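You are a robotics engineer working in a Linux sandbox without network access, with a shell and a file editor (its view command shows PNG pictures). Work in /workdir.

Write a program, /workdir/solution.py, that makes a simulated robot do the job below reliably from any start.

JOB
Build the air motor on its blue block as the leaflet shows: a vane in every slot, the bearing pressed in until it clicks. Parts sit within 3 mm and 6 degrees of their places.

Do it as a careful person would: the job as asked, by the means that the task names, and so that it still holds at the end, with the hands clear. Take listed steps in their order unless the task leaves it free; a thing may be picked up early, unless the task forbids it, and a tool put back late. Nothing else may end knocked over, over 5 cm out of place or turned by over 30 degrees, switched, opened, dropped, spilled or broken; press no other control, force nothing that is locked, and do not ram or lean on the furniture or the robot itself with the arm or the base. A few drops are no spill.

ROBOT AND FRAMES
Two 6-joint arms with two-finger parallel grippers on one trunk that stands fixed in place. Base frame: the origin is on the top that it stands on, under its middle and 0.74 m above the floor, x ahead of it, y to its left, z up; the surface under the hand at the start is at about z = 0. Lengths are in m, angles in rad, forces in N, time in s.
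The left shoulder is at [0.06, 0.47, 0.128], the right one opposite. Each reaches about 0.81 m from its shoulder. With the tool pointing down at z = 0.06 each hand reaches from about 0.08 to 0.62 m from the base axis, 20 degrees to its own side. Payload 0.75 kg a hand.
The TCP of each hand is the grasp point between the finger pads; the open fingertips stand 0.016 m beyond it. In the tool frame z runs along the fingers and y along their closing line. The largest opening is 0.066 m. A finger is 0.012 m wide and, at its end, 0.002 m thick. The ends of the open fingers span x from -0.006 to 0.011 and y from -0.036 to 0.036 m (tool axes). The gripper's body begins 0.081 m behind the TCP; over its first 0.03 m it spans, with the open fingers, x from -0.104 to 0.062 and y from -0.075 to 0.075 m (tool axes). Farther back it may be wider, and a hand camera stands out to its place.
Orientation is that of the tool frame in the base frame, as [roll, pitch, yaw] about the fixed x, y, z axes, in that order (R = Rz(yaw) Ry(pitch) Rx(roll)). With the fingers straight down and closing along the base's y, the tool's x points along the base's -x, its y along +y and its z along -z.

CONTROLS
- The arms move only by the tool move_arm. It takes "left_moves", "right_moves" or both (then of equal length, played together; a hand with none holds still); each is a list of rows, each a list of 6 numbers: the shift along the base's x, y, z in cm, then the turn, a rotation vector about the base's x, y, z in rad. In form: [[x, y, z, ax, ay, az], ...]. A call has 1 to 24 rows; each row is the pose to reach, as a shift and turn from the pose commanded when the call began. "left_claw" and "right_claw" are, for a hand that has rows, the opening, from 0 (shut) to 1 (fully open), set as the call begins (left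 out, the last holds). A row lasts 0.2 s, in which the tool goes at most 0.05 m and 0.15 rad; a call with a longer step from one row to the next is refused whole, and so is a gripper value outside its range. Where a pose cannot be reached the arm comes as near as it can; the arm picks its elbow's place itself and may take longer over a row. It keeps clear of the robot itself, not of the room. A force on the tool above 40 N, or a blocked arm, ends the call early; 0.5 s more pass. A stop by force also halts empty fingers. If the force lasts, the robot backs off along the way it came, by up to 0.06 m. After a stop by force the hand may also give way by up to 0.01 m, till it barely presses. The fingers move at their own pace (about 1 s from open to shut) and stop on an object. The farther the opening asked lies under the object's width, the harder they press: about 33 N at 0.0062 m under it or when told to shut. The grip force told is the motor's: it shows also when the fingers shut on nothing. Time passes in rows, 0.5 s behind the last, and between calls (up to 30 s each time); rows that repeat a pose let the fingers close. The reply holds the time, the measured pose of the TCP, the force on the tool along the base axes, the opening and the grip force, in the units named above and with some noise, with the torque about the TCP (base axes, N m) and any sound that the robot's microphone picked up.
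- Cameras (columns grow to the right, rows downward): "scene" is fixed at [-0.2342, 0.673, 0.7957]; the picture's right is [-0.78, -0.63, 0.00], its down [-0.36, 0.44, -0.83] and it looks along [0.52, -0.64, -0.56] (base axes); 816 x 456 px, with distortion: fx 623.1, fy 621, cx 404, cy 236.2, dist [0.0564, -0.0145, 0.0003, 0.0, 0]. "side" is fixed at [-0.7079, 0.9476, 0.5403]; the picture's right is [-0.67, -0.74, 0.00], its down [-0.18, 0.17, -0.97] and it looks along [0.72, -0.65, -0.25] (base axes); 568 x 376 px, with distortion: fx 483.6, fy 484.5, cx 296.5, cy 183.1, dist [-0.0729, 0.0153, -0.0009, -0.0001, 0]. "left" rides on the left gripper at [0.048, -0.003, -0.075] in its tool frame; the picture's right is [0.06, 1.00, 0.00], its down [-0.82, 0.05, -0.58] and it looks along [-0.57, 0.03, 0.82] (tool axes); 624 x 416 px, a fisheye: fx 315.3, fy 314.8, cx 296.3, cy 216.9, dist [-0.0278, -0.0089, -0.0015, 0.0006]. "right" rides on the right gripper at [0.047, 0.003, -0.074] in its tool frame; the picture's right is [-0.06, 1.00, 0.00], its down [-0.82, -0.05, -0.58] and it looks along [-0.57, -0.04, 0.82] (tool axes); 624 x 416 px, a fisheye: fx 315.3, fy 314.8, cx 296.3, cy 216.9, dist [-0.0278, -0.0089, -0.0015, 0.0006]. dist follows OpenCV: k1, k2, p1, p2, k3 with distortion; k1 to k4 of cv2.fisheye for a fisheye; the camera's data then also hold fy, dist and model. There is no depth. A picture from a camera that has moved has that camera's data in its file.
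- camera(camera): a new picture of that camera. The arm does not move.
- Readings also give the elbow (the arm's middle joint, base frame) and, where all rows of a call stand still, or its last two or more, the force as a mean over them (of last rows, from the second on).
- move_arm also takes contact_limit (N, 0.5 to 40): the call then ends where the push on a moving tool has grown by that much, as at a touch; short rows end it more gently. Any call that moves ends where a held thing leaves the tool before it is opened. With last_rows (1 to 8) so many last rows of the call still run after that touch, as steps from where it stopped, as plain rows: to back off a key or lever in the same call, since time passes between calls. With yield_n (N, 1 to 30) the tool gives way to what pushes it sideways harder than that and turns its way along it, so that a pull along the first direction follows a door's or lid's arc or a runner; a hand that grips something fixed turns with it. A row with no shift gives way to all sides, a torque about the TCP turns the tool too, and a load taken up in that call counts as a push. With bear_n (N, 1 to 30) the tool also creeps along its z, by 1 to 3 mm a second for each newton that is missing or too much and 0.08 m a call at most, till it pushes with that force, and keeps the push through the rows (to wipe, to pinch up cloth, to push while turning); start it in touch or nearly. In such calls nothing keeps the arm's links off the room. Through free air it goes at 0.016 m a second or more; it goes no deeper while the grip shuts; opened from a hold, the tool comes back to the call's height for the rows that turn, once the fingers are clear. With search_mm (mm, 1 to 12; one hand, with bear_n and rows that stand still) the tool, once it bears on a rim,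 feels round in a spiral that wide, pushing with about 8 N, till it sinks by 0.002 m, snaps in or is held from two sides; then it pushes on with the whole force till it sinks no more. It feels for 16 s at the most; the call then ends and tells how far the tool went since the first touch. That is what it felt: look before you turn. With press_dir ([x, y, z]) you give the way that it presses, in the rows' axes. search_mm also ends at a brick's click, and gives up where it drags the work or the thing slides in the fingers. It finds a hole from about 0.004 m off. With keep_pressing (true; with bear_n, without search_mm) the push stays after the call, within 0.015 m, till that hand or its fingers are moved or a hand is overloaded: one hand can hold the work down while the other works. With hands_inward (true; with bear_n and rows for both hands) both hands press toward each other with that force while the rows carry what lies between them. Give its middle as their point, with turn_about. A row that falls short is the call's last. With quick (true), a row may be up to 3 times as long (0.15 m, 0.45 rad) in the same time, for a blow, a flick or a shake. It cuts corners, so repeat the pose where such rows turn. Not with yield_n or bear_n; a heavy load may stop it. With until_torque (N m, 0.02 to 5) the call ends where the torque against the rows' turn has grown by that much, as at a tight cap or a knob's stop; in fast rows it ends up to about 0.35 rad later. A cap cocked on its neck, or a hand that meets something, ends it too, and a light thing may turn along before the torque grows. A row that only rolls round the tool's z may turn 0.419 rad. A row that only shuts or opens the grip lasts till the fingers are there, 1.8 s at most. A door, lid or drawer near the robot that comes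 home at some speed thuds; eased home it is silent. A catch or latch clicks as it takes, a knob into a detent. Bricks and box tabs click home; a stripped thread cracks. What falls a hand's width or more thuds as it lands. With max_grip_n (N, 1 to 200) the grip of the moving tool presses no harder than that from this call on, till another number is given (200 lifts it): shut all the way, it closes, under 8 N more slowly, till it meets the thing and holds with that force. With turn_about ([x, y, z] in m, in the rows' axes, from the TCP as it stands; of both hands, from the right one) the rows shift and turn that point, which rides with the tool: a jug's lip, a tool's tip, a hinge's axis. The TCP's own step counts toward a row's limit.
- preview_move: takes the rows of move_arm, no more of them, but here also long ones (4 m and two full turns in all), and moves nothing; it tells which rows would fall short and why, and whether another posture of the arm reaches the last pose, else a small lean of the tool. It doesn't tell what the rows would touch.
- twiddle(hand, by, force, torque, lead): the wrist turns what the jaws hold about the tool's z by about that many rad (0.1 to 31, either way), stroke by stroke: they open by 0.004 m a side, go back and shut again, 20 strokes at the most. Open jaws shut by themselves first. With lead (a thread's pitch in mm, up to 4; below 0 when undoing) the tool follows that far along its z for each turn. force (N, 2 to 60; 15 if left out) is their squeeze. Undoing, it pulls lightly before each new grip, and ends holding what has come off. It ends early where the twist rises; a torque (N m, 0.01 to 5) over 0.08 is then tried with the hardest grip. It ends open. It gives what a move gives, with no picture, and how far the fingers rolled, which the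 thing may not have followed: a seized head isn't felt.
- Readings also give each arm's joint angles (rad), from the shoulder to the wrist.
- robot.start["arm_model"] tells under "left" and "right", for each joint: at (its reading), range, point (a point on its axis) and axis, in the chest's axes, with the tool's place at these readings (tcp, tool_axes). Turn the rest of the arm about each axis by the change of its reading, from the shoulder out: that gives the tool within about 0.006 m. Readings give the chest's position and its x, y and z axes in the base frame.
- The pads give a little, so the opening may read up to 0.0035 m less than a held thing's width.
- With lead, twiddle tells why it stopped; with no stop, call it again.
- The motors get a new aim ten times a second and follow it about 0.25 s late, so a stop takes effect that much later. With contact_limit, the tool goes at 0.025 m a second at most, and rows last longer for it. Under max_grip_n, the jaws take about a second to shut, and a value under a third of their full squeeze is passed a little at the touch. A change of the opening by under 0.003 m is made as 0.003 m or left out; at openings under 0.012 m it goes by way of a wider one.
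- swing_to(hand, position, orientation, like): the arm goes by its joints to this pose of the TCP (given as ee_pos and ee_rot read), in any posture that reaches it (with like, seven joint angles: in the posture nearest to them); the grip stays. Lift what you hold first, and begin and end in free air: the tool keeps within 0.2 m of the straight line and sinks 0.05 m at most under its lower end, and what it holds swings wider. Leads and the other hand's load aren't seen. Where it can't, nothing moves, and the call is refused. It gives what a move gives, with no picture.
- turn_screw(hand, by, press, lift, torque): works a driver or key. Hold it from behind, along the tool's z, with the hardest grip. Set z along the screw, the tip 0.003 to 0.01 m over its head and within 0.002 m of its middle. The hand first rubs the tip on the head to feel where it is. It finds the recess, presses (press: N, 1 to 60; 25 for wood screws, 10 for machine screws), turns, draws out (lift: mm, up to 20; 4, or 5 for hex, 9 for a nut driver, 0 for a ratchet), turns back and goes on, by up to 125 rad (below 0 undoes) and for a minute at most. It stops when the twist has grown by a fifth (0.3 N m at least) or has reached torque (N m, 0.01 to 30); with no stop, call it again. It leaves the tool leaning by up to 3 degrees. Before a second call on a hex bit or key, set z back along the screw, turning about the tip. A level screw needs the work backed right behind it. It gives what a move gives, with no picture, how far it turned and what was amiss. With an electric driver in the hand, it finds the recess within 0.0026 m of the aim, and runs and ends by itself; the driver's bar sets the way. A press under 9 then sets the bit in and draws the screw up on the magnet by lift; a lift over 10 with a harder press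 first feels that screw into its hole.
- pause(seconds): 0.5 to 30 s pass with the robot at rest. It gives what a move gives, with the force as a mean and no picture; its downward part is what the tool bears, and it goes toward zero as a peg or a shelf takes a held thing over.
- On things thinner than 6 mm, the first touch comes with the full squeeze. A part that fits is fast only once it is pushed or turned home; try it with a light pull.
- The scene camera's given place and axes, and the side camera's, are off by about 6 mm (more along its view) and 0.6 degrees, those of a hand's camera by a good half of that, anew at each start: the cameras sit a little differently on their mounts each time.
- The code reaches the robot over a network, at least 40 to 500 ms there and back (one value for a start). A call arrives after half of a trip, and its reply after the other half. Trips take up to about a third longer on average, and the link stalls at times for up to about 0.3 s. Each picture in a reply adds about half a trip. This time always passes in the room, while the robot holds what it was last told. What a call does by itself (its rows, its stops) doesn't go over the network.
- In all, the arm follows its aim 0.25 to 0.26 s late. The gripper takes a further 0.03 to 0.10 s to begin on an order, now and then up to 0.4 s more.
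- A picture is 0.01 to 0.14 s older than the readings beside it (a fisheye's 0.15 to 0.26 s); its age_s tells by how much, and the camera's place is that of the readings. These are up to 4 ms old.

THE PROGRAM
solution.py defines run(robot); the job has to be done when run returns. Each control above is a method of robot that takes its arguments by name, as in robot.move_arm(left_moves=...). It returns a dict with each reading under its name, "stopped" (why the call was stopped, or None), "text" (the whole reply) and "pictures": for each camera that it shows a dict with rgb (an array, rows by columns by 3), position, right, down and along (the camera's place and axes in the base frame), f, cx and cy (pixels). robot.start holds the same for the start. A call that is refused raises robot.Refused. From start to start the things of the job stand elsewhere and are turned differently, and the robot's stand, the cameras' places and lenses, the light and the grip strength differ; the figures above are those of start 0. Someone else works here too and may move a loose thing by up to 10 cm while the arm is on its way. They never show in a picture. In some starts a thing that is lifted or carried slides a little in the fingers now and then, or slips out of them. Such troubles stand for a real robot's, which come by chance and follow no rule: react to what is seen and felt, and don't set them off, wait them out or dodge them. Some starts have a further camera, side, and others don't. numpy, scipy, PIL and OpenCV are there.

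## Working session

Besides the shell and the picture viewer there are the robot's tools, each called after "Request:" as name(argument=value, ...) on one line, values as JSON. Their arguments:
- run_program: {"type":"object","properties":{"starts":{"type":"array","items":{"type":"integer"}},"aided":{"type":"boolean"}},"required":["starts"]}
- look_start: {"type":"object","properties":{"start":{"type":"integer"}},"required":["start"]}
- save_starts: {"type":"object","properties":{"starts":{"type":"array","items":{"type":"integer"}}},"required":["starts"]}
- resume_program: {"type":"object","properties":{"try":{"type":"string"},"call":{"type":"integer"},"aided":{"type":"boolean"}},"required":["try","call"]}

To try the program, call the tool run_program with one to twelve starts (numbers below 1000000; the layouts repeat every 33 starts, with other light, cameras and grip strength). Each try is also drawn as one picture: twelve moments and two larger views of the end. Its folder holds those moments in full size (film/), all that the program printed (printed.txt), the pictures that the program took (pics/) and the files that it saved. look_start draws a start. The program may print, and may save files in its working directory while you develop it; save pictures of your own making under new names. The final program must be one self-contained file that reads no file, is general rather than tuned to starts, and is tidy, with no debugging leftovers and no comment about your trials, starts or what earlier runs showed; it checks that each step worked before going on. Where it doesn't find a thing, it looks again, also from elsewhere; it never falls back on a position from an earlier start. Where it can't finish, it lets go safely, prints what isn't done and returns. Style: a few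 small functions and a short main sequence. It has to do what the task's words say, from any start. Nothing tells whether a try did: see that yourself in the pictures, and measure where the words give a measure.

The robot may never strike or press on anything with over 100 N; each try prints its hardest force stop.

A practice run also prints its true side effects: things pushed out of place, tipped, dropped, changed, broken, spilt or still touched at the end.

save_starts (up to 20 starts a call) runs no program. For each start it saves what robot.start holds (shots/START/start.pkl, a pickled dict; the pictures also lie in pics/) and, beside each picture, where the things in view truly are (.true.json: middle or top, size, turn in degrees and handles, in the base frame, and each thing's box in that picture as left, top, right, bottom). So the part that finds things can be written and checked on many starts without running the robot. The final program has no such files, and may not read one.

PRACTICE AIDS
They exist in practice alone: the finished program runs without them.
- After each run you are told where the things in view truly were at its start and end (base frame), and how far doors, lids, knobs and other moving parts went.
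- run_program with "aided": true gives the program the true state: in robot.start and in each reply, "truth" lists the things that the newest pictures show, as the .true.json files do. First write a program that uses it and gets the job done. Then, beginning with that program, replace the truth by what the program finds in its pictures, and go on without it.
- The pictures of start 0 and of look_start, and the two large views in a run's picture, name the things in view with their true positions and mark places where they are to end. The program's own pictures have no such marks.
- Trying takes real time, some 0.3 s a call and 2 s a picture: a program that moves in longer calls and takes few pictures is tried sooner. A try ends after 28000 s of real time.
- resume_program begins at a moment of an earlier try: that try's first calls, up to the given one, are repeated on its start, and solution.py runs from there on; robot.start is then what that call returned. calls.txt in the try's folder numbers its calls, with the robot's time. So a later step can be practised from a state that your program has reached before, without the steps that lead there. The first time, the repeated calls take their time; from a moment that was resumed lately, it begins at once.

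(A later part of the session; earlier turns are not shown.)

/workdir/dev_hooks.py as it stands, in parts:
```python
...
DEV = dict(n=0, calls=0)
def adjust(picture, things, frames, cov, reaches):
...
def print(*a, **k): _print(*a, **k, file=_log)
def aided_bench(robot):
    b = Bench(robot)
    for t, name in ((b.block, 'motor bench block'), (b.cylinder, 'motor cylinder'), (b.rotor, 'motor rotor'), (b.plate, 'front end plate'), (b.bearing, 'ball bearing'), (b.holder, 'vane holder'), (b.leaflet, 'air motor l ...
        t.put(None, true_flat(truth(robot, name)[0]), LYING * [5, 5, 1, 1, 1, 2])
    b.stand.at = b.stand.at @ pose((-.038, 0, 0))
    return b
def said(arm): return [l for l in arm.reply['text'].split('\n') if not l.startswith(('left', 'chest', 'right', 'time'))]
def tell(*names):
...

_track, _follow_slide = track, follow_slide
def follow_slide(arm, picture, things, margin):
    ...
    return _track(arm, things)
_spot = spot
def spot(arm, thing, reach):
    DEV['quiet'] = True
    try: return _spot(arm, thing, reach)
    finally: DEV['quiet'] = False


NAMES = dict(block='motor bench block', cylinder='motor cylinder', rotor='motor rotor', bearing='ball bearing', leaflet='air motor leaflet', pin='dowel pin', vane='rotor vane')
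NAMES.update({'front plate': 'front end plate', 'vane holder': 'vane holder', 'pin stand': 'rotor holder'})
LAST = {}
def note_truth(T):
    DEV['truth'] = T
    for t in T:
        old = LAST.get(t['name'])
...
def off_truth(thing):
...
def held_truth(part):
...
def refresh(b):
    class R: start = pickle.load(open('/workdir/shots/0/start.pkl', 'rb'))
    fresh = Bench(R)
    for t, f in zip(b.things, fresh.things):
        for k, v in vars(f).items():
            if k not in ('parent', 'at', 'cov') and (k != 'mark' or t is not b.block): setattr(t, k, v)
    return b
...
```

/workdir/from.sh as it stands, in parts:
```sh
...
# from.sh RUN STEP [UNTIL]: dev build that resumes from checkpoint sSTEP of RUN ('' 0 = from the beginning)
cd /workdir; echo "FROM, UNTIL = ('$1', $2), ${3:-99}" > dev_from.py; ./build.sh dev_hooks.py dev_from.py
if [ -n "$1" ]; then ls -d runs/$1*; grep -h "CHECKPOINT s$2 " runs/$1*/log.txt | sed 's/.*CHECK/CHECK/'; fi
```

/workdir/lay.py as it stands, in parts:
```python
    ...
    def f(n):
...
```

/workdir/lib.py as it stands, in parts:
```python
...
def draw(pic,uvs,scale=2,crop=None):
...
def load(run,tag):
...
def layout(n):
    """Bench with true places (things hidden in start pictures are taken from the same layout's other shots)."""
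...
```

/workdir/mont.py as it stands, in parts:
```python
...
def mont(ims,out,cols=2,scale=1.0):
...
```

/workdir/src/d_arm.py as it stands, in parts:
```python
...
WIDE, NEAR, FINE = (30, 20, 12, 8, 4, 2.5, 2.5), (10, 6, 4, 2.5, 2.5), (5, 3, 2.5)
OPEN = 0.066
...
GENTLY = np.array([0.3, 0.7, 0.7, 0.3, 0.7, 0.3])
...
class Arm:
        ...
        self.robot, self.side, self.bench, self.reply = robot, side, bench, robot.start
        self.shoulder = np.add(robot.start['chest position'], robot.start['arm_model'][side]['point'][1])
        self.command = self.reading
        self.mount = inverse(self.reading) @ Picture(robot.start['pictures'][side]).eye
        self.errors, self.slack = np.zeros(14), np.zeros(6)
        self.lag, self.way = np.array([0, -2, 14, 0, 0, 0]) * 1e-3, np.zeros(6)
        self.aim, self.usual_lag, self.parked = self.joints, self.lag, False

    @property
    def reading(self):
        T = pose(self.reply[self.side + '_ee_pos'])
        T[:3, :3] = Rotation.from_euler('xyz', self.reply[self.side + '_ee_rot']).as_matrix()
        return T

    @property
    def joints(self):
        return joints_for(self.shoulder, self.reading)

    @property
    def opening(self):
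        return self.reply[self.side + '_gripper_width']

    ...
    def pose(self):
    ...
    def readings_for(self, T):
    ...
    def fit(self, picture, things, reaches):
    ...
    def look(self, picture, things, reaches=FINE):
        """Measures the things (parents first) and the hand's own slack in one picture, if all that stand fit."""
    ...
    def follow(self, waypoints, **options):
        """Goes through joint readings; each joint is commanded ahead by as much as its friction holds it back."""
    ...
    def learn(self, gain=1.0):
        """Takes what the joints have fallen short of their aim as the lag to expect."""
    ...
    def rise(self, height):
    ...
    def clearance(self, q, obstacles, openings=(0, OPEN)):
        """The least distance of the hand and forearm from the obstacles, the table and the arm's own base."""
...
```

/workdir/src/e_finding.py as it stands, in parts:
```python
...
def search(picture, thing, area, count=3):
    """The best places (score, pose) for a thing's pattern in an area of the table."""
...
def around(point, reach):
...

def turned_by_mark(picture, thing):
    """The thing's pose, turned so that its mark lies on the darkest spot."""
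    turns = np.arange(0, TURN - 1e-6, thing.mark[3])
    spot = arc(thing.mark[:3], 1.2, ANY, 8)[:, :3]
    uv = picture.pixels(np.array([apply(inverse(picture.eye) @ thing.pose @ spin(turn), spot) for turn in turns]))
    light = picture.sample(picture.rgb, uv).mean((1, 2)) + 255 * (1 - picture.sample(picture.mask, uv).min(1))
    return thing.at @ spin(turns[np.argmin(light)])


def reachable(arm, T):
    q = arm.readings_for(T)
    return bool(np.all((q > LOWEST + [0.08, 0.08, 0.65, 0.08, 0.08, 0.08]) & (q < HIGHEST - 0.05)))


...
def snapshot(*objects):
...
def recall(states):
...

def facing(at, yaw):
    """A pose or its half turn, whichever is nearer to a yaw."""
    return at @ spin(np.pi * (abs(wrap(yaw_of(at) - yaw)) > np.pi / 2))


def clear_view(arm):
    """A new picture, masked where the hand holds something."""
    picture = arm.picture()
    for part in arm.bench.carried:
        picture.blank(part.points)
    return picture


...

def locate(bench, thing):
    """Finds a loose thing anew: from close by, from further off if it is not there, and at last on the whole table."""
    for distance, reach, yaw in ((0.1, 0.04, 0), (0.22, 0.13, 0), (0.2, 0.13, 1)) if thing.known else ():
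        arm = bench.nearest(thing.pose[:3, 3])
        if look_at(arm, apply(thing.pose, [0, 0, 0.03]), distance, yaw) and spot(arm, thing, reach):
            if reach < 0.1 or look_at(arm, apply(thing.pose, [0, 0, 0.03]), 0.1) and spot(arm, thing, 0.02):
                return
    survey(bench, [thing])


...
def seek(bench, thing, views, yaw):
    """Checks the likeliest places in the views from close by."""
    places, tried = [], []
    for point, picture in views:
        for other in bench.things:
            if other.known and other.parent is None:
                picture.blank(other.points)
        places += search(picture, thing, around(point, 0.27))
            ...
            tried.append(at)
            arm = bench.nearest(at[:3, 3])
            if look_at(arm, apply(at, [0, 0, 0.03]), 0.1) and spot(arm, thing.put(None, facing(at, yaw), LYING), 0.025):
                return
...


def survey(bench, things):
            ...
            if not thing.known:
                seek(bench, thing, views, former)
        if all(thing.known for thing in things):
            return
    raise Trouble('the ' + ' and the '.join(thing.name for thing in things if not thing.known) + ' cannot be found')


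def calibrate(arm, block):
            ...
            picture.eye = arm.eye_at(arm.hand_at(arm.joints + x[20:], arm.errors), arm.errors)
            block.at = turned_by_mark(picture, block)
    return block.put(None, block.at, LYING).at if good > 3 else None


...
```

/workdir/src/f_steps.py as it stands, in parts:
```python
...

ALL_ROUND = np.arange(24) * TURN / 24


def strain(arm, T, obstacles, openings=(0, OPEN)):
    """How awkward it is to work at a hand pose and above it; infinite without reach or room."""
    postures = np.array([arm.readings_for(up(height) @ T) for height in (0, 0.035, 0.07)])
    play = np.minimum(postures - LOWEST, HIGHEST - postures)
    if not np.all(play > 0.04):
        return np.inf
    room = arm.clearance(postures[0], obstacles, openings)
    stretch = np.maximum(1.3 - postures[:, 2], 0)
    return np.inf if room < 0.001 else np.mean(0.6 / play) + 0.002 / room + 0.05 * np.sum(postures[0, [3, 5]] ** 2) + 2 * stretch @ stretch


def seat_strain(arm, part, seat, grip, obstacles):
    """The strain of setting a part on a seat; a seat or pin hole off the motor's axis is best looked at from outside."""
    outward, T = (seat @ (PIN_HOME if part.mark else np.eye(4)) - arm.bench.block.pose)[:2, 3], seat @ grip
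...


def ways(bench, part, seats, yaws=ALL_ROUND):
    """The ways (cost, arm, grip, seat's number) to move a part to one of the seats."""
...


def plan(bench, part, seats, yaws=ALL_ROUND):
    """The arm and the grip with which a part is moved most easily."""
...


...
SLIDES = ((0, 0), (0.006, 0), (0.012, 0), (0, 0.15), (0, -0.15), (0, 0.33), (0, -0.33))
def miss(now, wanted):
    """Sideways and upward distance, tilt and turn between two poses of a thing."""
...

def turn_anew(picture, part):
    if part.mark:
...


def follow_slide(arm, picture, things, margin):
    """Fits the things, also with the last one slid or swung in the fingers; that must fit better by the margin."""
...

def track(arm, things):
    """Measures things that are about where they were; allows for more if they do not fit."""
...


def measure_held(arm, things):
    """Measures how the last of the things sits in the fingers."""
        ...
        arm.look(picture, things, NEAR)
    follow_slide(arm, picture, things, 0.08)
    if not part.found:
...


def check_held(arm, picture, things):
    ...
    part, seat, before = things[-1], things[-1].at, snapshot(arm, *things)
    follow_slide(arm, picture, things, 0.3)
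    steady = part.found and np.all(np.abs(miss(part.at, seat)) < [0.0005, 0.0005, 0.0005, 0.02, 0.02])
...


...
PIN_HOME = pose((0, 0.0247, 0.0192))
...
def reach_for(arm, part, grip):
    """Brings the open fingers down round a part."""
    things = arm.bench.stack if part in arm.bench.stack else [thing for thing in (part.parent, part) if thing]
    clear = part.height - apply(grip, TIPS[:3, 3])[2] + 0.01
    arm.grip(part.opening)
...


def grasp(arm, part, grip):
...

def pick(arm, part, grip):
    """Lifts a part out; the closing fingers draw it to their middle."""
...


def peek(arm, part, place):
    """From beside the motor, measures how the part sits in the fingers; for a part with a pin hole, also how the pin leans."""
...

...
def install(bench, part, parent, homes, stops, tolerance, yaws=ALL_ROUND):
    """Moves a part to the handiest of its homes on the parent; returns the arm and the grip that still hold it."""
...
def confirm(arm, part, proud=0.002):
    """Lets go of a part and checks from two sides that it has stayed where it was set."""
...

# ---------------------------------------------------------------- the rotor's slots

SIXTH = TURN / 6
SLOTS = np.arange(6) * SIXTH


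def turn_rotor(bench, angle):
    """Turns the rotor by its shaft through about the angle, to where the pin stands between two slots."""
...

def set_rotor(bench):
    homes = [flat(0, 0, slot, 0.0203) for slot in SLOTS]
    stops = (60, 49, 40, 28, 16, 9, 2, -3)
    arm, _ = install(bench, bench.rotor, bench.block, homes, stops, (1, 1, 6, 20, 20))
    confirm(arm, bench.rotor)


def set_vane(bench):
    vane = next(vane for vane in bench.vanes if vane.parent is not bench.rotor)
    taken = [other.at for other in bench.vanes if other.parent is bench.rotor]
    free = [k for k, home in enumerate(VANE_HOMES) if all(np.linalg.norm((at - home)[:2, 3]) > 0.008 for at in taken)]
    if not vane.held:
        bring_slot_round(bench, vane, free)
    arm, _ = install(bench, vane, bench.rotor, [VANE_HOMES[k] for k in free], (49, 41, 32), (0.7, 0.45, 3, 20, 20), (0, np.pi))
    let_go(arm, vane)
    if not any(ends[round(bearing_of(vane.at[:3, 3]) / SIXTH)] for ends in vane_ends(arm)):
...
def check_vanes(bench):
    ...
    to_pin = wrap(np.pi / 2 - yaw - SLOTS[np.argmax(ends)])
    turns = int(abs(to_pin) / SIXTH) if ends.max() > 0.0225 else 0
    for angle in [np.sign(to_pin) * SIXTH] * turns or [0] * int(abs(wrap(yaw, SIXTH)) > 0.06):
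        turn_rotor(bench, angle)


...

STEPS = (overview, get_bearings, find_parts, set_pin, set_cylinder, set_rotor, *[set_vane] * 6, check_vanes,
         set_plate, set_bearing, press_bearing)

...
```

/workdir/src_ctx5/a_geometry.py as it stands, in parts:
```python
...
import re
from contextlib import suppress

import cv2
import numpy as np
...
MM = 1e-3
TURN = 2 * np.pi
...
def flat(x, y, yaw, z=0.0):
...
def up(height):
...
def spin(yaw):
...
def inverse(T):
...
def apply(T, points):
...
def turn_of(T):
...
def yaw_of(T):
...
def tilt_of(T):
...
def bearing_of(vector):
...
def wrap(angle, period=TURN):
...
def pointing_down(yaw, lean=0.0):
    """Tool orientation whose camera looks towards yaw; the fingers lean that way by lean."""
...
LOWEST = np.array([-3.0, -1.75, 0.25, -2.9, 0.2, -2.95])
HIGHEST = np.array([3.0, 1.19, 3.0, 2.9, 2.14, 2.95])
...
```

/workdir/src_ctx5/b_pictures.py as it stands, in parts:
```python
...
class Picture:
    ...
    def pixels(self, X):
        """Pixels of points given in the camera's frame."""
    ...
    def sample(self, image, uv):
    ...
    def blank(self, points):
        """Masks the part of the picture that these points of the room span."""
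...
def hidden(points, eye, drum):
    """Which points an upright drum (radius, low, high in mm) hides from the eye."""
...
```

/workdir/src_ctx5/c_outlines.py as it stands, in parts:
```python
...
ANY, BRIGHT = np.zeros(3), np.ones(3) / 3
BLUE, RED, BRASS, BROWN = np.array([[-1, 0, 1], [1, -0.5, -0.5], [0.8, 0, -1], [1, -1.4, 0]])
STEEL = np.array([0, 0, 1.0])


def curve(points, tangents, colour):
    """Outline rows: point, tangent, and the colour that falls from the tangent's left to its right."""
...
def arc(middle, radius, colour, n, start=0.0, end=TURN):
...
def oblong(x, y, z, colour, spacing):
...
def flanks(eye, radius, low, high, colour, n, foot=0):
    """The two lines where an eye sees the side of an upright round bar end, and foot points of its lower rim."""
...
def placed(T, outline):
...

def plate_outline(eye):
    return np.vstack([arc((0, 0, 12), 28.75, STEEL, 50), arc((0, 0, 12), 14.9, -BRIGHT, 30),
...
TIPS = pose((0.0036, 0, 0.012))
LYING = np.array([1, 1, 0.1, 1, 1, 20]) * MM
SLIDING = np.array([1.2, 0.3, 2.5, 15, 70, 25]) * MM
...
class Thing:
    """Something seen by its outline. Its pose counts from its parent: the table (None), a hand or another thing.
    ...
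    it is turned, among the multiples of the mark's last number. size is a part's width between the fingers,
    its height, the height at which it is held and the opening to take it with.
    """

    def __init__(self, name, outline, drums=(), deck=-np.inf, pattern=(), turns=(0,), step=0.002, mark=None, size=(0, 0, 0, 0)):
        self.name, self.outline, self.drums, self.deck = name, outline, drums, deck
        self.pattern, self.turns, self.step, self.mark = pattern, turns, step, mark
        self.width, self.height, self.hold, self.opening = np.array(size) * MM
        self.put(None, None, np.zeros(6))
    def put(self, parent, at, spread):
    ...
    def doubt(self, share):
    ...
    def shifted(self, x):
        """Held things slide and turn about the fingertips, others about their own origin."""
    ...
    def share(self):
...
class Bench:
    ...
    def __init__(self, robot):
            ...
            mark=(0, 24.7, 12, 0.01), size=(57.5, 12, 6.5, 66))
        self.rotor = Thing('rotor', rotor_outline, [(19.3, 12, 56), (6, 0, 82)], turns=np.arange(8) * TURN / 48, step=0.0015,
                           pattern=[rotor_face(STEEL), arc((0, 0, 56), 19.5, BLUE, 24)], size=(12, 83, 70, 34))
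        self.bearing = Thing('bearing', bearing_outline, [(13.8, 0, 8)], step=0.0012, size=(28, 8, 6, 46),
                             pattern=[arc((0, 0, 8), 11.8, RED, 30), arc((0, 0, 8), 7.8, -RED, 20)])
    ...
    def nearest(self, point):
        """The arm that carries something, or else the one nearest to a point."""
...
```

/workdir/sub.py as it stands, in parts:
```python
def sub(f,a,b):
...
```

View /workdir/v/a.png

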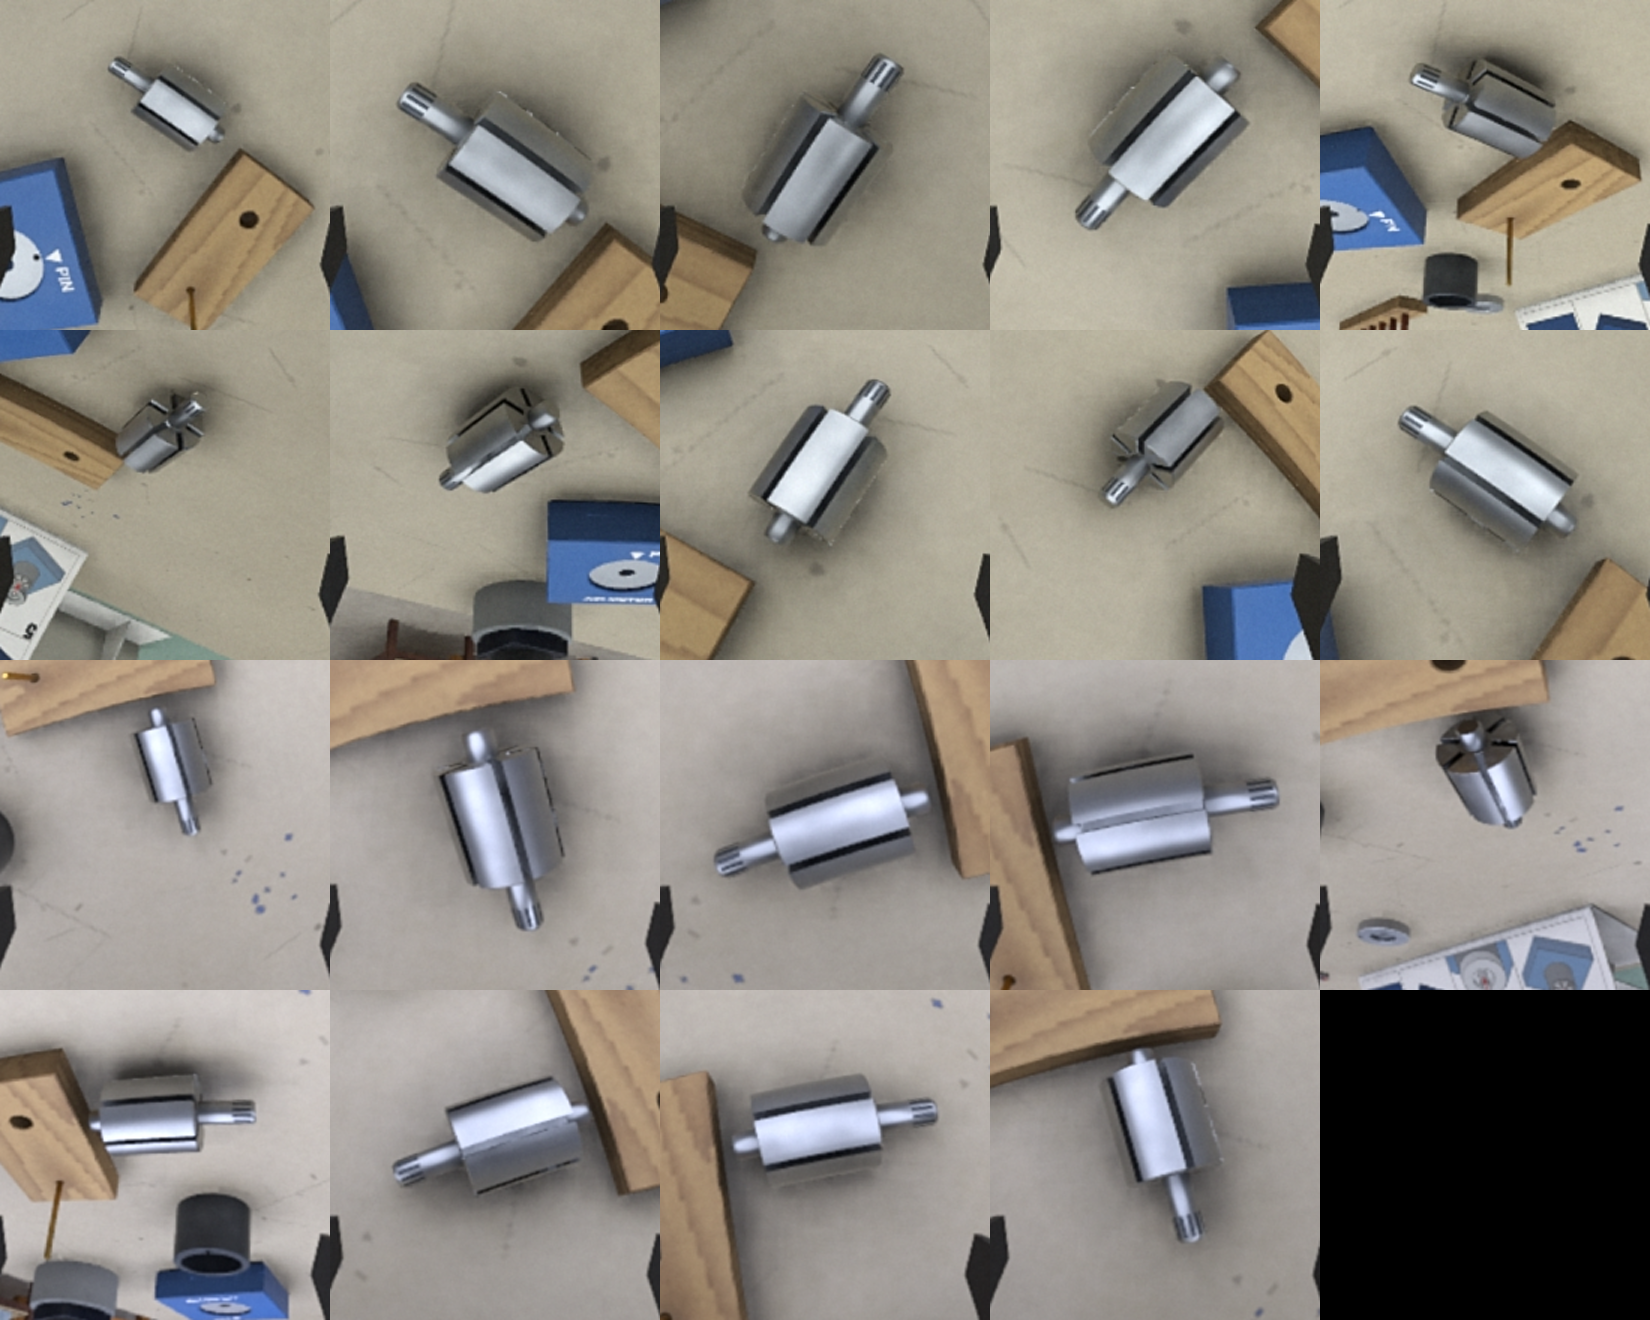

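```bash
cd /workdir; cat > t15.py <<'EOF'
from lib import *
LAID = pose((-0.0415, 0, 0.02), (0, np.pi / 2, 0))
ROTOR_DRUMS = [(19.3, 12, 56), (6, 0, 82)]
def lying_outline(eye):
    eye = apply(inverse(LAID), eye * MM) / MM
    near = bearing_of(eye)
    rows = np.vstack([flanks(eye, 19.8, 14, 54, ANY, 9), flanks(eye, 6, 58, 81, ANY, 9), flanks(eye, 5.5, 3, 11, ANY, 3),
                      arc((0, 0, 82.7), 5.2, ANY, 12)] + [arc((0, 0, z), 19.7, ANY, 30) for z in (12.3, 55.8)])
    for drum in ROTOR_DRUMS:
        rows = rows[~hidden(rows[:, :3], eye * MM, drum)]
    return placed(LAID, rows)
def mk(pattern): return Thing('lying rotor', lying_outline, turns=np.arange(0, TURN, 0.15), step=0.002, pattern=pattern)
P = [placed(pose((28*MM,0,0)), oblong(13.5, 5.5, 22, BLUE, 2.5)), placed(pose((-7.5*MM,0,0)), oblong(22, 17, 30, BLUE, 4))]
P[0] = P[0][P[0][:, 0] > 0.015]; P[1] = P[1][(P[1][:, 0] < 0.014) | (np.abs(P[1][:, 1]) > 0.007)]
if __name__ == '__main__':
  ims=[]
  for s in (1,6):
    st=load(f'042_start{s}','lying'); c=np.array(st['truth']['motor rotor']['centre']); b=st['bench']; arm=b.nearest(c)
    t=mk(P); pl=[]
    for point,p in st['views']:
        for o in b.things:
            if o.known and o.parent is None: p.blank(o.points)
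        pl+=search(p,t,around(point,.27))
    pl.sort(key=lambda a:-a[0]); print([(round(float(sc),2),round(1e3*np.linalg.norm(at[:2,3]-c[:2])),round(np.degrees(yaw_of(at)))) for sc,at in pl[:9]])
    for p in st['pics'][:10]:
        res=search(p,t,around(c,.04)); sc,at=res[0]
        x,cov,n=adjust(p,[t],lambda x:[inverse(p.eye)@at@pose(x[:3],x[3:])],np.diag((LYING*[2,2,1,1,1,3])**2),NEAR)
        at=at@pose(x[:3],x[3:]); print([round(float(r[0]),2) for r in res],n,(at[:2,3]-c[:2])*1e3,round(np.degrees(yaw_of(at)),1))
        fr=inverse(p.eye)@at; uv=p.pixels(apply(fr,t.outline(inverse(fr)[:3,3]/MM)[:,:3]))
        u=p.pixels(apply(inverse(p.eye),c)); x,y=int(np.clip(u[0]-80,0,464)),int(np.clip(u[1]-80,0,256))
        ims.append(draw(p,[uv],2,(x,y,x+160,y+160)))
  mont(ims,'v/a.png',5,1)
EOF
python t15.py
```

```text
[(0.6, 3, 172), (0.57, 1, 172), (0.57, 3, 172), (0.55, 3, 172), (0.43, 290, 0), (0.43, 226, 138), (0.43, 223, 138), (0.43, 302, 0), (0.42, 306, 17)]
[0.59, 0.24, 0.22] [(92, 72)] [0.9  1.16] 171.8
[0.58, 0.28, 0.26] [(90, 69)] [0.66 0.73] 171.6
[0.58, 0.28, 0.21] [(92, 59)] [0.4 0.5] 172.1
[0.62, 0.3, 0.22] [(84, 62)] [0.12 0.02] 171.4
[0.58, 0.28, 0.25] [(92, 64)] [-0.12  1.05] 171.4
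[0.55, 0.39, 0.23] [(92, 64)] [ 2.25 -0.65] 171.6
[0.54, 0.26, 0.22] [(74, 58)] [-0.03  1.16] 171.8
[0.6, 0.31, 0.23] [(82, 65)] [-0.    0.78] 171.9
[0.51, 0.27, 0.22] [(92, 60)] [ 0.94 -0.62] 171.8
[0.61, 0.29, 0.23] [(75, 61)] [0.66 0.7 ] 171.9
[(0.57, 5, -33), (0.56, 6, -33), (0.55, 7, -33), (0.55, 4, -33), (0.44, 283, -8), (0.42, 370, 0), (0.39, 342, 60), (0.39, 374, 120), (0.38, 130, -33)]
[0.56, 0.3, 0.22] [(85, 70)] [4.36 2.17] -32.2
[0.57, 0.29, 0.2] [(82, 71)] [3.98 0.71] -32.3
[0.61, 0.25, 0.22] [(77, 64)] [2.89 0.29] -31.9
[0.57, 0.28, 0.22] [(77, 47)] [3.75 0.84] -32.7
[0.48, 0.34, 0.22] [(92, 34)] [2.73 0.6 ] 146.8
[0.55, 0.32, 0.25] [(92, 71)] [4.5  2.41] -32.1
[0.59, 0.26, 0.25] [(89, 56)] [3.26 1.76] -33.0
[0.6, 0.28, 0.23] [(77, 58)] [ 3.46 -0.43] -31.7
[0.61, 0.25, 0.19] [(92, 65)] [3.69 0.9 ] -31.8
```

View /workdir/v/a.png

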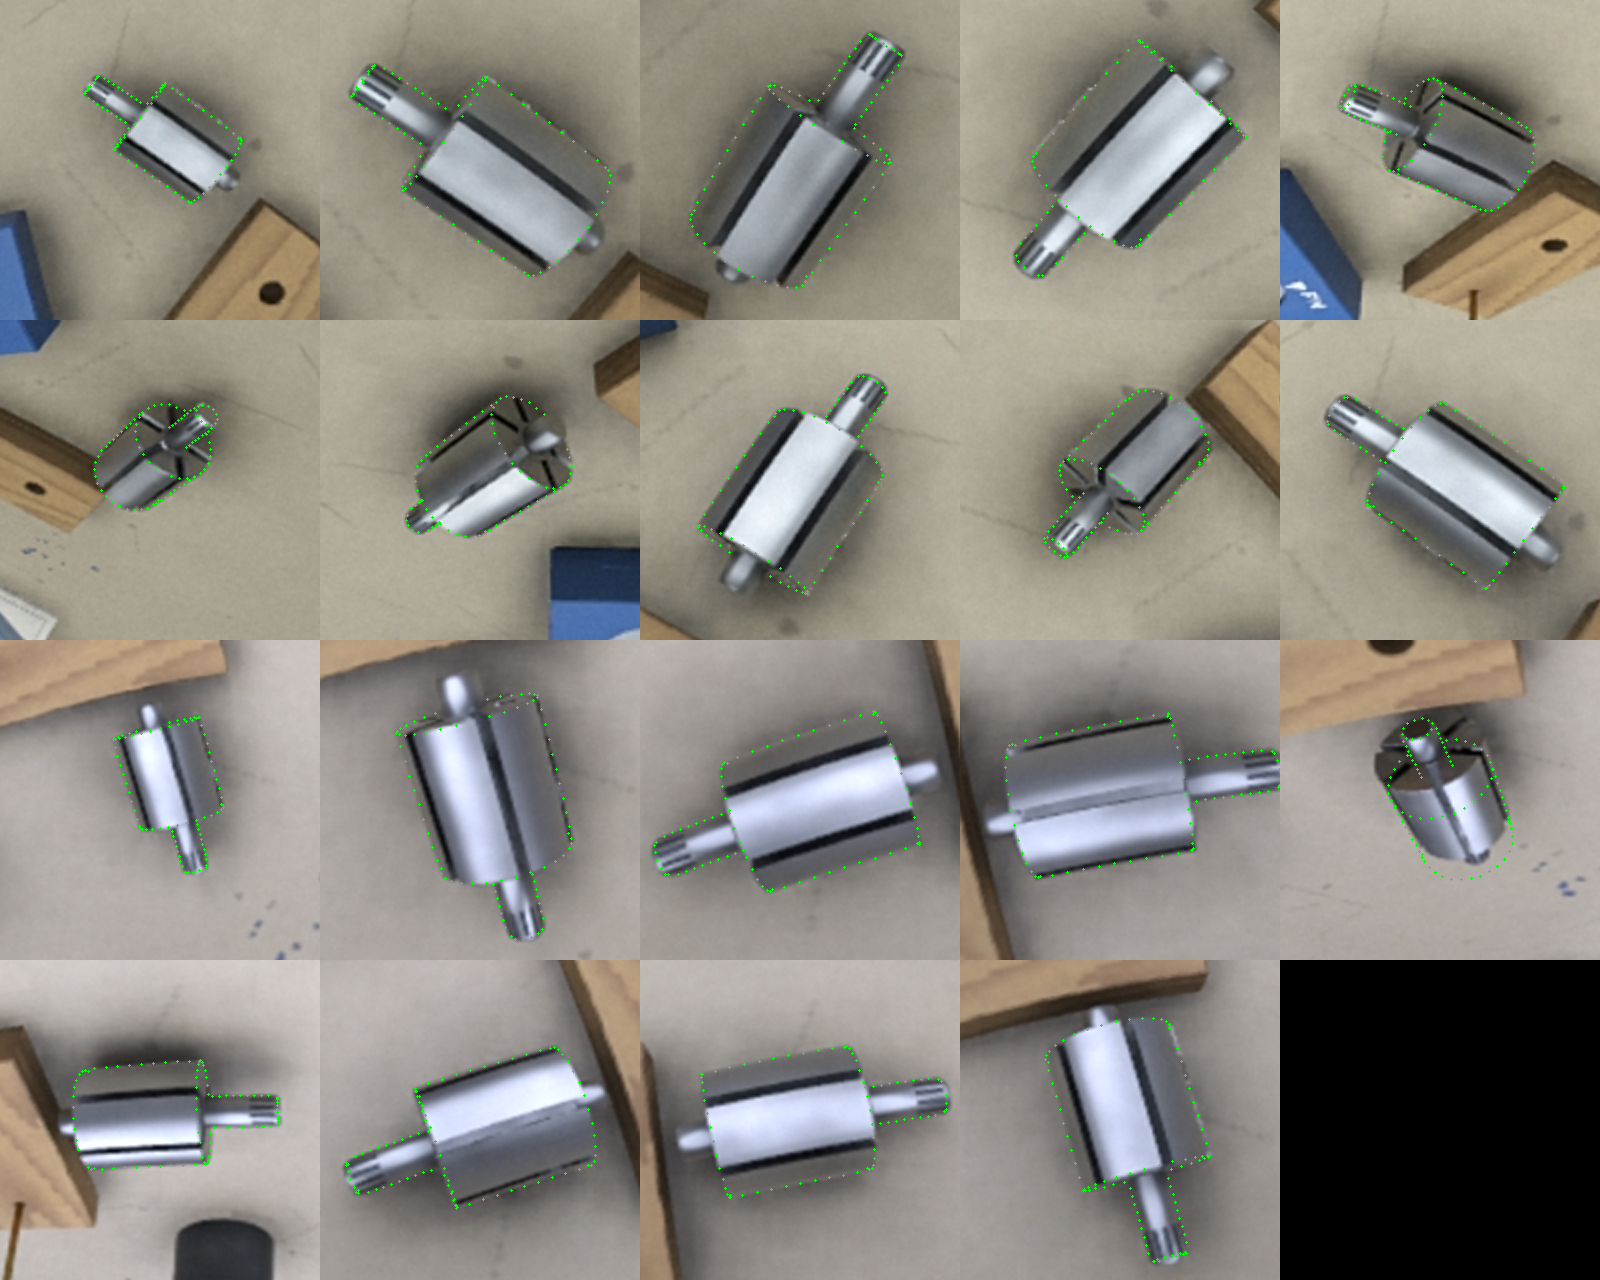

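```bash
cd /workdir; cat > /tmp/p3.py <<'EOF'
from sub import sub
def between(f, a, b, new):
    s = open(f).read(); i, j = s.index(a), s.index(b); open(f, 'w').write(s[:i] + new + s[j:])
C, D, E, F = 'src/c_outlines.py', 'src/d_arm.py', 'src/e_finding.py', 'src/f_steps.py'
sub(C, '''STEEL = np.array([0, 0, 1.0])
''', '''STEEL = np.array([0, 0, 1.0])
ROTOR_DRUMS = ((19.3, 12, 56), (6, 0, 82))
LAID = pose((-0.0415, 0, 0.02), (0, np.pi / 2, 0))
''')
sub(C, '''def plate_outline(eye):''', '''def lying_rotor_outline(eye):
    eye = apply(inverse(LAID), eye * MM) / MM
    near = bearing_of(eye)
    outline = np.vstack([flanks(eye, 19.8, 14, 54, ANY, 7), flanks(eye, 6, 60, 81, ANY, 9),
                         *[arc((0, 0, z), radius, ANY, n, near - 1.3, near + 1.3)
                           for z, radius, n in ((12.3, 19.7, 15), (55.8, 19.7, 15), (82.7, 5.2, 6))]])
    for drum in ROTOR_DRUMS:
        outline = outline[~hidden(outline[:, :3], eye * MM, drum)]
    return placed(LAID, outline)


def lying_rotor_pattern():
    shaft, body = placed(flat(0.028, 0, 0), oblong(13.5, 5.5, 22, BLUE, 2.5)), placed(flat(-0.0075, 0, 0), oblong(22, 17, 30, BLUE, 4))
    return [shaft[shaft[:, 0] > 0.015], body[(body[:, 0] < 0.014) | (np.abs(body[:, 1]) > 0.007)]]


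def plate_outline(eye):''')
sub(C, '''[(19.3, 12, 56), (6, 0, 82)], turns''', '''ROTOR_DRUMS, turns''')
sub(C, '''        self.bearing = Thing(''', '''        self.rotor.fallen = Thing('lying rotor', lying_rotor_outline, pattern=lying_rotor_pattern(), turns=np.arange(0, TURN, 0.15))
        self.bearing = Thing(''')
sub(C, '''        self.pattern, self.turns, self.step, self.mark = pattern, turns, step, mark
''', '''        self.pattern, self.turns, self.step, self.mark, self.fallen = pattern, turns, step, mark, None
''')
sub(C, '''    its height, the height at which it is held and the opening to take it with.
''', '''    its height, the height at which it is held and the opening to take it with. fallen is how it looks lying on its side.
''')
sub(C, '''    @property
    def base(self):''', '''    @property
    def lying(self):
        return self.fallen is not None and self.parent is self.fallen

    @property
    def base(self):''')

between(E, 'def facing(', 'def clear_view(', '''def best_guess(arm, picture, things, guesses, least, reaches):
    """Fits the things from each guess at the last one's pose; keeps the best fit if it beats a least share."""
    thing, before = things[-1], snapshot(arm, picture, *things)
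    fits = [(least, before)]
    for at in guesses:
        if max(share for share, _ in fits) < 0.9:
            recall(before)
            thing.at = at
            thing.doubt(1 if thing.held else 2)
            arm.look(picture, things, reaches)
            turn_anew(picture, thing)
            arm.look(picture, things, NEAR)
            fits.append((thing.share, snapshot(arm, picture, *things)))
    if len(fits) > 1 and (least < 0.9 or not thing.held): print(' guesses', thing.name, [round(f[0], 2) for f in fits])  #D
    best = max(fits, key=lambda fit: fit[0])[1]
    recall(best)
    return best is not before


def facing(thing, at, yaw):
    """A pose or, for a thing that looks alike from both ends, its half turn if that is nearer to a yaw."""
    return at @ spin(np.pi * (thing.turns[-1] < np.pi and abs(wrap(yaw_of(at) - yaw)) > np.pi / 2))


''')
between(E, 'def spot(', 'def locate(', '''def spot(arm, thing, reach):
    """Seeks a loose thing in a new picture, within reach of where it was."""
    picture, yaw = clear_view(arm), yaw_of(thing.at)
    guesses = [guess for score, at in search(picture, thing, around(thing.at[:3, 3], reach)) if score > 0.25
               for guess in (facing(thing, at, yaw), flat(*at[:2, 3], yaw))]
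    before = thing.at  #D
    found = best_guess(arm, picture, [thing], guesses, 0.6, NEAR)
    print(' spot', thing.name, found, thing.seen, thing.fitting, (thing.at - before)[:2, 3] * 1e3, off_truth(thing))  #D
    return found


''')
sub(E, '''thing.put(None, facing(at, yaw), LYING)''', '''thing.put(None, facing(thing, at, yaw), LYING)''')
sub(E, '''                seek(bench, thing, views, former)
''', '''                seek(bench, thing, views, former)
            if not thing.known and thing.fallen:
                seek(bench, thing.fallen, views, former)
                thing.put(thing.fallen, LAID, np.zeros(6))
''')
between(E, 'def turned_by_mark(', 'def reachable(', '''def turn_anew(picture, thing):
    """Turns a thing so that its mark, if it has one, lies on the darkest spot."""
    if thing.mark:
        turns = np.arange(0, TURN - 1e-6, thing.mark[3])
        mark = arc(thing.mark[:3], 1.2, ANY, 8)[:, :3]
        uv = picture.pixels(np.array([apply(inverse(picture.eye) @ thing.pose @ spin(turn), mark) for turn in turns]))
        light = picture.sample(picture.rgb, uv).mean((1, 2)) + 255 * (1 - picture.sample(picture.mask, uv).min(1))
        thing.at = thing.at @ spin(turns[np.argmin(light)])
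        thing.cov = thing.cov + np.diag([0, 0, 0, 0, 0, 0.02 ** 2])


''')
sub(E, '''            block.at = turned_by_mark(picture, block)''', '''            turn_anew(picture, block)''')

between(F, 'def turn_anew(', 'def track(', '''def slid(part, turns=(0,)):
    """The poses that a held part may have slid, swung or turned to."""
    return [part.shifted([0, 0, 0, 0, swing, 0]) @ flat(0, 0, turn, -slide) for slide, swing in SLIDES for turn in turns]


''')
sub(F, '''def measure_held(arm, things):''', '''def measure_held(arm, things, turns=(0,)):''')
sub(F, '''    follow_slide(arm, picture, things, 0.08)''', '''    best_guess(arm, picture, things, slid(part, turns), part.share + 0.08, WIDE[1:])''')
sub(F, '''    follow_slide(arm, picture, things, 0.3)''', '''    best_guess(arm, picture, things, slid(part), part.share + 0.3, WIDE[1:])''')
between(F, 'def strain(', 'def seat_strain(', '''def strain(arm, T, obstacles, openings=(0, OPEN)):
    """How awkward it is to work at a hand pose and above it; infinite without reach or room."""
    postures = np.array([arm.readings_for(up(height) @ T) for height in (0, 0.035, 0.07)])
    play = np.minimum(postures - LOWEST, HIGHEST - postures)
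    if not np.all(play > 0.04):
        return np.inf
    room = arm.clearance(postures[0], obstacles, openings)
    stretch, twist, lean = np.maximum(1.3 - postures[:, 2], 0), postures[0, [3, 5]], np.pi - tilt_of(T)
    cost = np.mean(0.6 / play) + 2 * stretch @ stretch + 0.05 * twist @ twist + 1.25 * lean ** 2
    return np.inf if room < 0.001 else cost + 0.002 / room


''')
between(F, 'def ways(', 'def plan(', '''def stood_up(T, angle):
    """The pose of a rotor that lay at T and is raised by an angle, with its short end just over the table."""
    T = T @ up(0.034) @ pose(turn=(0, -angle, 0)) @ up(-0.034)
    return up(0.001 - apply(T, [(0.02, 0, 0.0123), (0.005, 0, 0)])[:, 2].min()) @ T


def ways(bench, part, seats, yaws=ALL_ROUND):
    """The ways (cost, arm, grip, seat's number) to move a part to one of the seats."""
    obstacles, starts, leans = bench.obstacles(part), [part.pose], np.arange(0.15 if part.width < 0.005 else -0.3, 0.91, 0.15)
    if part.lying:
        starts, leans, yaws = [stood_up(part.pose, k * np.pi / 4) for k in range(3)], np.arange(-1.1, 1.11, 0.1), (0, np.pi)
    for arm, lean, yaw in product(bench.arms, leans, yaws):
        grip = up(part.hold + 0.003 * abs(lean)) @ pointing_down(yaw, lean) @ inverse(TIPS)
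        cost = max(strain(arm, start @ grip, obstacles, (part.width, part.opening)) for start in starts)
        for k, seat in enumerate(seats if cost < np.inf else []):
            yield cost + seat_strain(arm, part, seat, grip, obstacles), arm, grip, k


''')
sub('src/a_geometry.py', '''from contextlib import suppress
''', '''from contextlib import suppress
from itertools import product
''')
sub(F, '''    things = arm.bench.stack if part in arm.bench.stack else [thing for thing in (part.parent, part) if thing]
''', '''    things = [thing for thing in (part.parent, None if part.lying else part) if thing]
    things = arm.bench.stack if part in arm.bench.stack else things
''')
between(F, 'def pick(', 'def peek(', '''def stand_up(arm, part):
    """Raises a lying rotor by its shaft while the table bears its other end."""
    start = part.pose
    for angles in np.linspace(0, np.pi / 2, 20).reshape(4, 5):
        arm.learn(GENTLY)
        arm.follow([arm.readings_for(stood_up(start, angle) @ inverse(part.at)) for angle in angles])
        print(' stand', miss(part.pose, stood_up(start, angles[-1])) * 1e3, arm.reply[arm.side + '_ft_force'], arm.opening, held_truth(part))  #D


def pick(arm, part, grip):
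    """Lifts a part out; the closing fingers draw it to their middle."""
    grasp(arm, part, grip)
    lying, off = part.lying, inverse(TIPS) @ inverse(arm.pose) @ part.pose @ grip @ TIPS
    seat = TIPS @ pose(off[:3, 3] * [1, 0, 1], turn_of(off) * [0, 1, part.name != 'vane' and not lying]) @ inverse(grip @ TIPS)
    part.put(arm, seat, SLIDING * [0.5, 0.5, 0.2, 0.5, 0.3, 0.5])
    if lying:
        stand_up(arm, part)
    arm.rise(0.075 if part in arm.bench.stack else 0.04)
    arm.bench.stack = [thing for thing in arm.bench.stack if thing is not part]
    measure_held(arm, [part], SLOTS / 6 if lying else (0,))
    print(' held', part.seen, part.fitting, miss(part.at, seat) * 1e3, held_truth(part))  #D


''')
sub(F, '''SIXTH = TURN / 6
SLOTS = np.arange(6) * SIXTH


''', '')
sub(F, '''# ---------------------------------------------------------------- the rotor's slots

''', '''# ---------------------------------------------------------------- the rotor's slots

''')
sub(F, '''ALL_ROUND = np.arange(24) * TURN / 24
''', '''SIXTH = TURN / 6
SLOTS, ALL_ROUND = np.arange(6) * SIXTH, np.arange(24) * TURN / 24
''')
between(F, 'def set_rotor(', 'def set_vane(', '''def set_rotor(bench):
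    rotor = bench.rotor
    homes = [flat(0, 0, yaw, 0.0203) for yaw in (ALL_ROUND if rotor.lying or rotor.held else SLOTS)]
    arm, _ = install(bench, rotor, bench.block, homes, (60, 49, 40, 28, 16, 9, 2, -3), (1, 1, 6, 20, 20))
    confirm(arm, rotor)


def square_rotor(bench):
    """Turns the rotor so that the pin stands between two slots."""
    if abs(wrap(yaw_of(bench.rotor.at), SIXTH)) > 0.06:
        locate(bench, bench.block)
        turn_rotor(bench, 0)


''')
sub(F, '''    turns = int(abs(to_pin) / SIXTH) if ends.max() > 0.0225 else 0
    for angle in [np.sign(to_pin) * SIXTH] * turns or [0] * int(abs(wrap(yaw, SIXTH)) > 0.06):
        turn_rotor(bench, angle)
''', '''    for _ in range(int(abs(to_pin) / SIXTH) if ends.max() > 0.0225 else 0):
        turn_rotor(bench, np.sign(to_pin) * SIXTH)
    square_rotor(bench)
''')
sub(F, '''set_rotor, *[set_vane] * 6, check_vanes,
         set_plate''', '''set_rotor, square_rotor, *[set_vane] * 6,
         check_vanes, set_plate''')
between('dev_hooks.py', '_track, _follow_slide', 'def track(', '''_track, _best_guess = track, best_guess
def best_guess(arm, picture, things, guesses, least, reaches):
    DEV['quiet'] = True
    try: r = _best_guess(arm, picture, things, guesses, least, reaches)
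    finally: DEV['quiet'] = False
    if r:
        keep = snapshot(*things)
        for t in things: t.cov = np.eye(6) * 1e-12
        arm.fit(picture, things, (2.5,)); recall(keep)
    return r
''')
between('dev_hooks.py', '_spot = spot', '\nNAMES = ', '')
sub('dev_hooks.py', "NAMES.update({", "NAMES.update({'lying rotor': 'motor rotor', ")
sub('dev_hooks.py', "if k not in ('parent', 'at', 'cov') and", "if k not in ('parent', 'at', 'cov', 'fallen') and")
sub('dev_hooks.py', "    return b\n_attempt", "        if not hasattr(t, 'fallen'): t.fallen = f.fallen\n    return b\n_attempt")
EOF
PYTHONPATH=. python /tmp/p3.py; ./from.sh '' 0; cat > t15.py <<'EOF'
from lib import *
for s in (1,6):
    st=load(f'042_start{s}','lying'); c=np.array(st['truth']['motor rotor']['centre']); b=st['bench']; arm=b.nearest(c)
    B=layout(s); t=B.rotor.fallen; out=[]
    for p in st['pics'][:10]:
        sc,at=search(p,t,around(c,.04))[0]
        x,cov,n=adjust(p,[t],lambda x:[inverse(p.eye)@at@pose(x[:3],x[3:])],np.diag((LYING*[2,2,1,1,1,3])**2),NEAR)
        at=at@pose(x[:3],x[3:]); out.append('%.2f %s'%(n[0][1]/(n[0][0]+4),np.round((at[:2,3]-c[:2])*1e3,1)))
        if len(out)==2: t.put(None,at,LYING)
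    print(out)
    B.rotor.put(t,LAID,np.zeros(6)); B.pin.put(B.block,PIN_HOME,LYING); B.cylinder.put(B.block,up(.031),LYING)
    seats=[B.block.pose@flat(0,0,a,.0203) for a in ALL_ROUND]
    W=sorted(ways(B,B.rotor,seats),key=lambda w:w[0]); seen=set(); print(len(W))
    for cost,a,g,k in W:
        key=(a.side,round(float(np.arctan2(g[0,2],-g[2,2])),1),round(g[1,1]))
        if key not in seen:
            seen.add(key); print(key,round(cost,2),[a.readings_for(T@g) for T in (B.rotor.pose,stood_up(B.rotor.pose,np.pi/2),seats[k])])
EOF
python t15.py
```

```text
['0.78 [1.1 1.1]', '0.69 [0.3 0.9]', '0.67 [0.4 0.7]', '0.62 [-0.4  0.2]', '0.65 [0.2 1. ]', '0.67 [ 3.4 -1. ]', '0.77 [-0.2  1. ]', '0.83 [-0.1  0.8]', '0.58 [ 0.6 -0.6]', '0.76 [0.5 0.7]']
264
('left', 0.8, -1) 3.31 [array([-1.68,  0.14,  2.36,  1.04,  0.94, -2.32]), array([-0.82,  0.46,  1.64, -0.47,  1.7 , -0.58]), array([-1.03,  0.36,  1.74, -0.91,  1.13, -1.25])]
('left', 0.7, -1) 3.4 [array([-1.73,  0.19,  2.37,  1.13,  1.01, -2.44]), array([-0.85,  0.41,  1.68, -0.43,  1.63, -0.6 ]), array([-1.06,  0.34,  1.71, -0.79,  1.11, -1.36])]
('left', 0.6, -1) 3.57 [array([-1.78,  0.25,  2.37,  1.2 ,  1.09, -2.55]), array([-0.87,  0.35,  1.72, -0.38,  1.55, -0.62]), array([-1.1 ,  0.33,  1.68, -0.67,  1.1 , -1.46])]
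('left', 0.8, 1) 3.65 [array([-1.7 ,  0.16,  2.37,  1.04,  0.94,  0.8 ]), array([-0.83,  0.44,  1.65, -0.48,  1.71,  2.55]), array([-1.04,  0.35,  1.73, -0.9 ,  1.13,  1.87])]
('left', 0.9, -1) 3.66 [array([-1.62,  0.1 ,  2.35,  0.94,  0.87, -2.17]), array([-0.8 ,  0.52,  1.6 , -0.51,  1.78, -0.56]), array([-1.  ,  0.38,  1.76, -1.01,  1.16, -1.15])]
('left', 0.5, -1) 3.96 [array([-1.82,  0.32,  2.37,  1.25,  1.17, -2.65]), array([-0.9 ,  0.29,  1.77, -0.34,  1.47, -0.65]), array([-1.14,  0.33,  1.65, -0.55,  1.11, -1.57])]
('left', 0.9, 1) 4.25 [array([-1.64,  0.12,  2.35,  0.94,  0.87,  0.94]), array([-0.81,  0.5 ,  1.61, -0.52,  1.78,  2.57]), array([-1.01,  0.37,  1.76, -1.01,  1.17,  1.97])]
('left', 1.0, -1) 4.41 [array([-1.56,  0.07,  2.33,  0.81,  0.83, -2.01]), array([-0.79,  0.58,  1.56, -0.55,  1.85, -0.56]), array([-0.97,  0.41,  1.78, -1.12,  1.21, -1.05])]
('left', 1.0, 1) 4.98 [array([-1.59,  0.08,  2.34,  0.82,  0.82,  1.1 ]), array([-0.79,  0.56,  1.57, -0.56,  1.86,  2.58]), array([-0.98,  0.4 ,  1.78, -1.12,  1.21,  2.07])]
('left', 1.1, -1) 5.62 [array([-1.5 ,  0.05,  2.31,  0.67,  0.79, -1.84]), array([-0.78,  0.63,  1.53, -0.59,  1.92, -0.55]), array([-0.94,  0.44,  1.8 , -1.21,  1.26, -0.96])]
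('left', 1.1, 1) 5.98 [array([-1.52,  0.06,  2.32,  0.68,  0.79,  1.27]), array([-0.78,  0.61,  1.54, -0.6 ,  1.93,  2.58]), array([-0.95,  0.43,  1.8 , -1.21,  1.26,  2.16])]
['0.83 [4.3 2.1]', '0.81 [3.8 0.8]', '0.79 [3.  0.3]', '0.67 [3.7 0.9]', '0.31 [3.1 1.3]', '0.72 [4.4 2.5]', '0.62 [3.2 2. ]', '0.76 [ 3.5 -0.5]', '0.53 [4.1 1.8]']
72
('left', 0.9, 1) 4.75 [array([-0.78,  0.87,  1.02, -0.15,  1.91, -0.22]), array([-1.1 , -0.08,  2.49,  1.78,  0.43, -2.16]), array([-1.22,  0.5 ,  1.53, -1.07,  0.77,  1.57])]
('left', 1.0, 1) 4.89 [array([-0.79,  0.78,  1.13, -0.13,  1.78, -0.22]), array([-1.13, -0.05,  2.55,  2.05,  0.54, -2.45]), array([-1.15,  0.63,  1.37, -1.13,  1.06,  1.78])]
('left', 1.1, 1) 5.6 [array([-0.8 ,  0.7 ,  1.24, -0.11,  1.65, -0.22]), array([-1.16, -0.01,  2.59,  2.23,  0.69, -2.65]), array([-1.13,  0.65,  1.4 , -1.26,  1.09,  1.89])]
```

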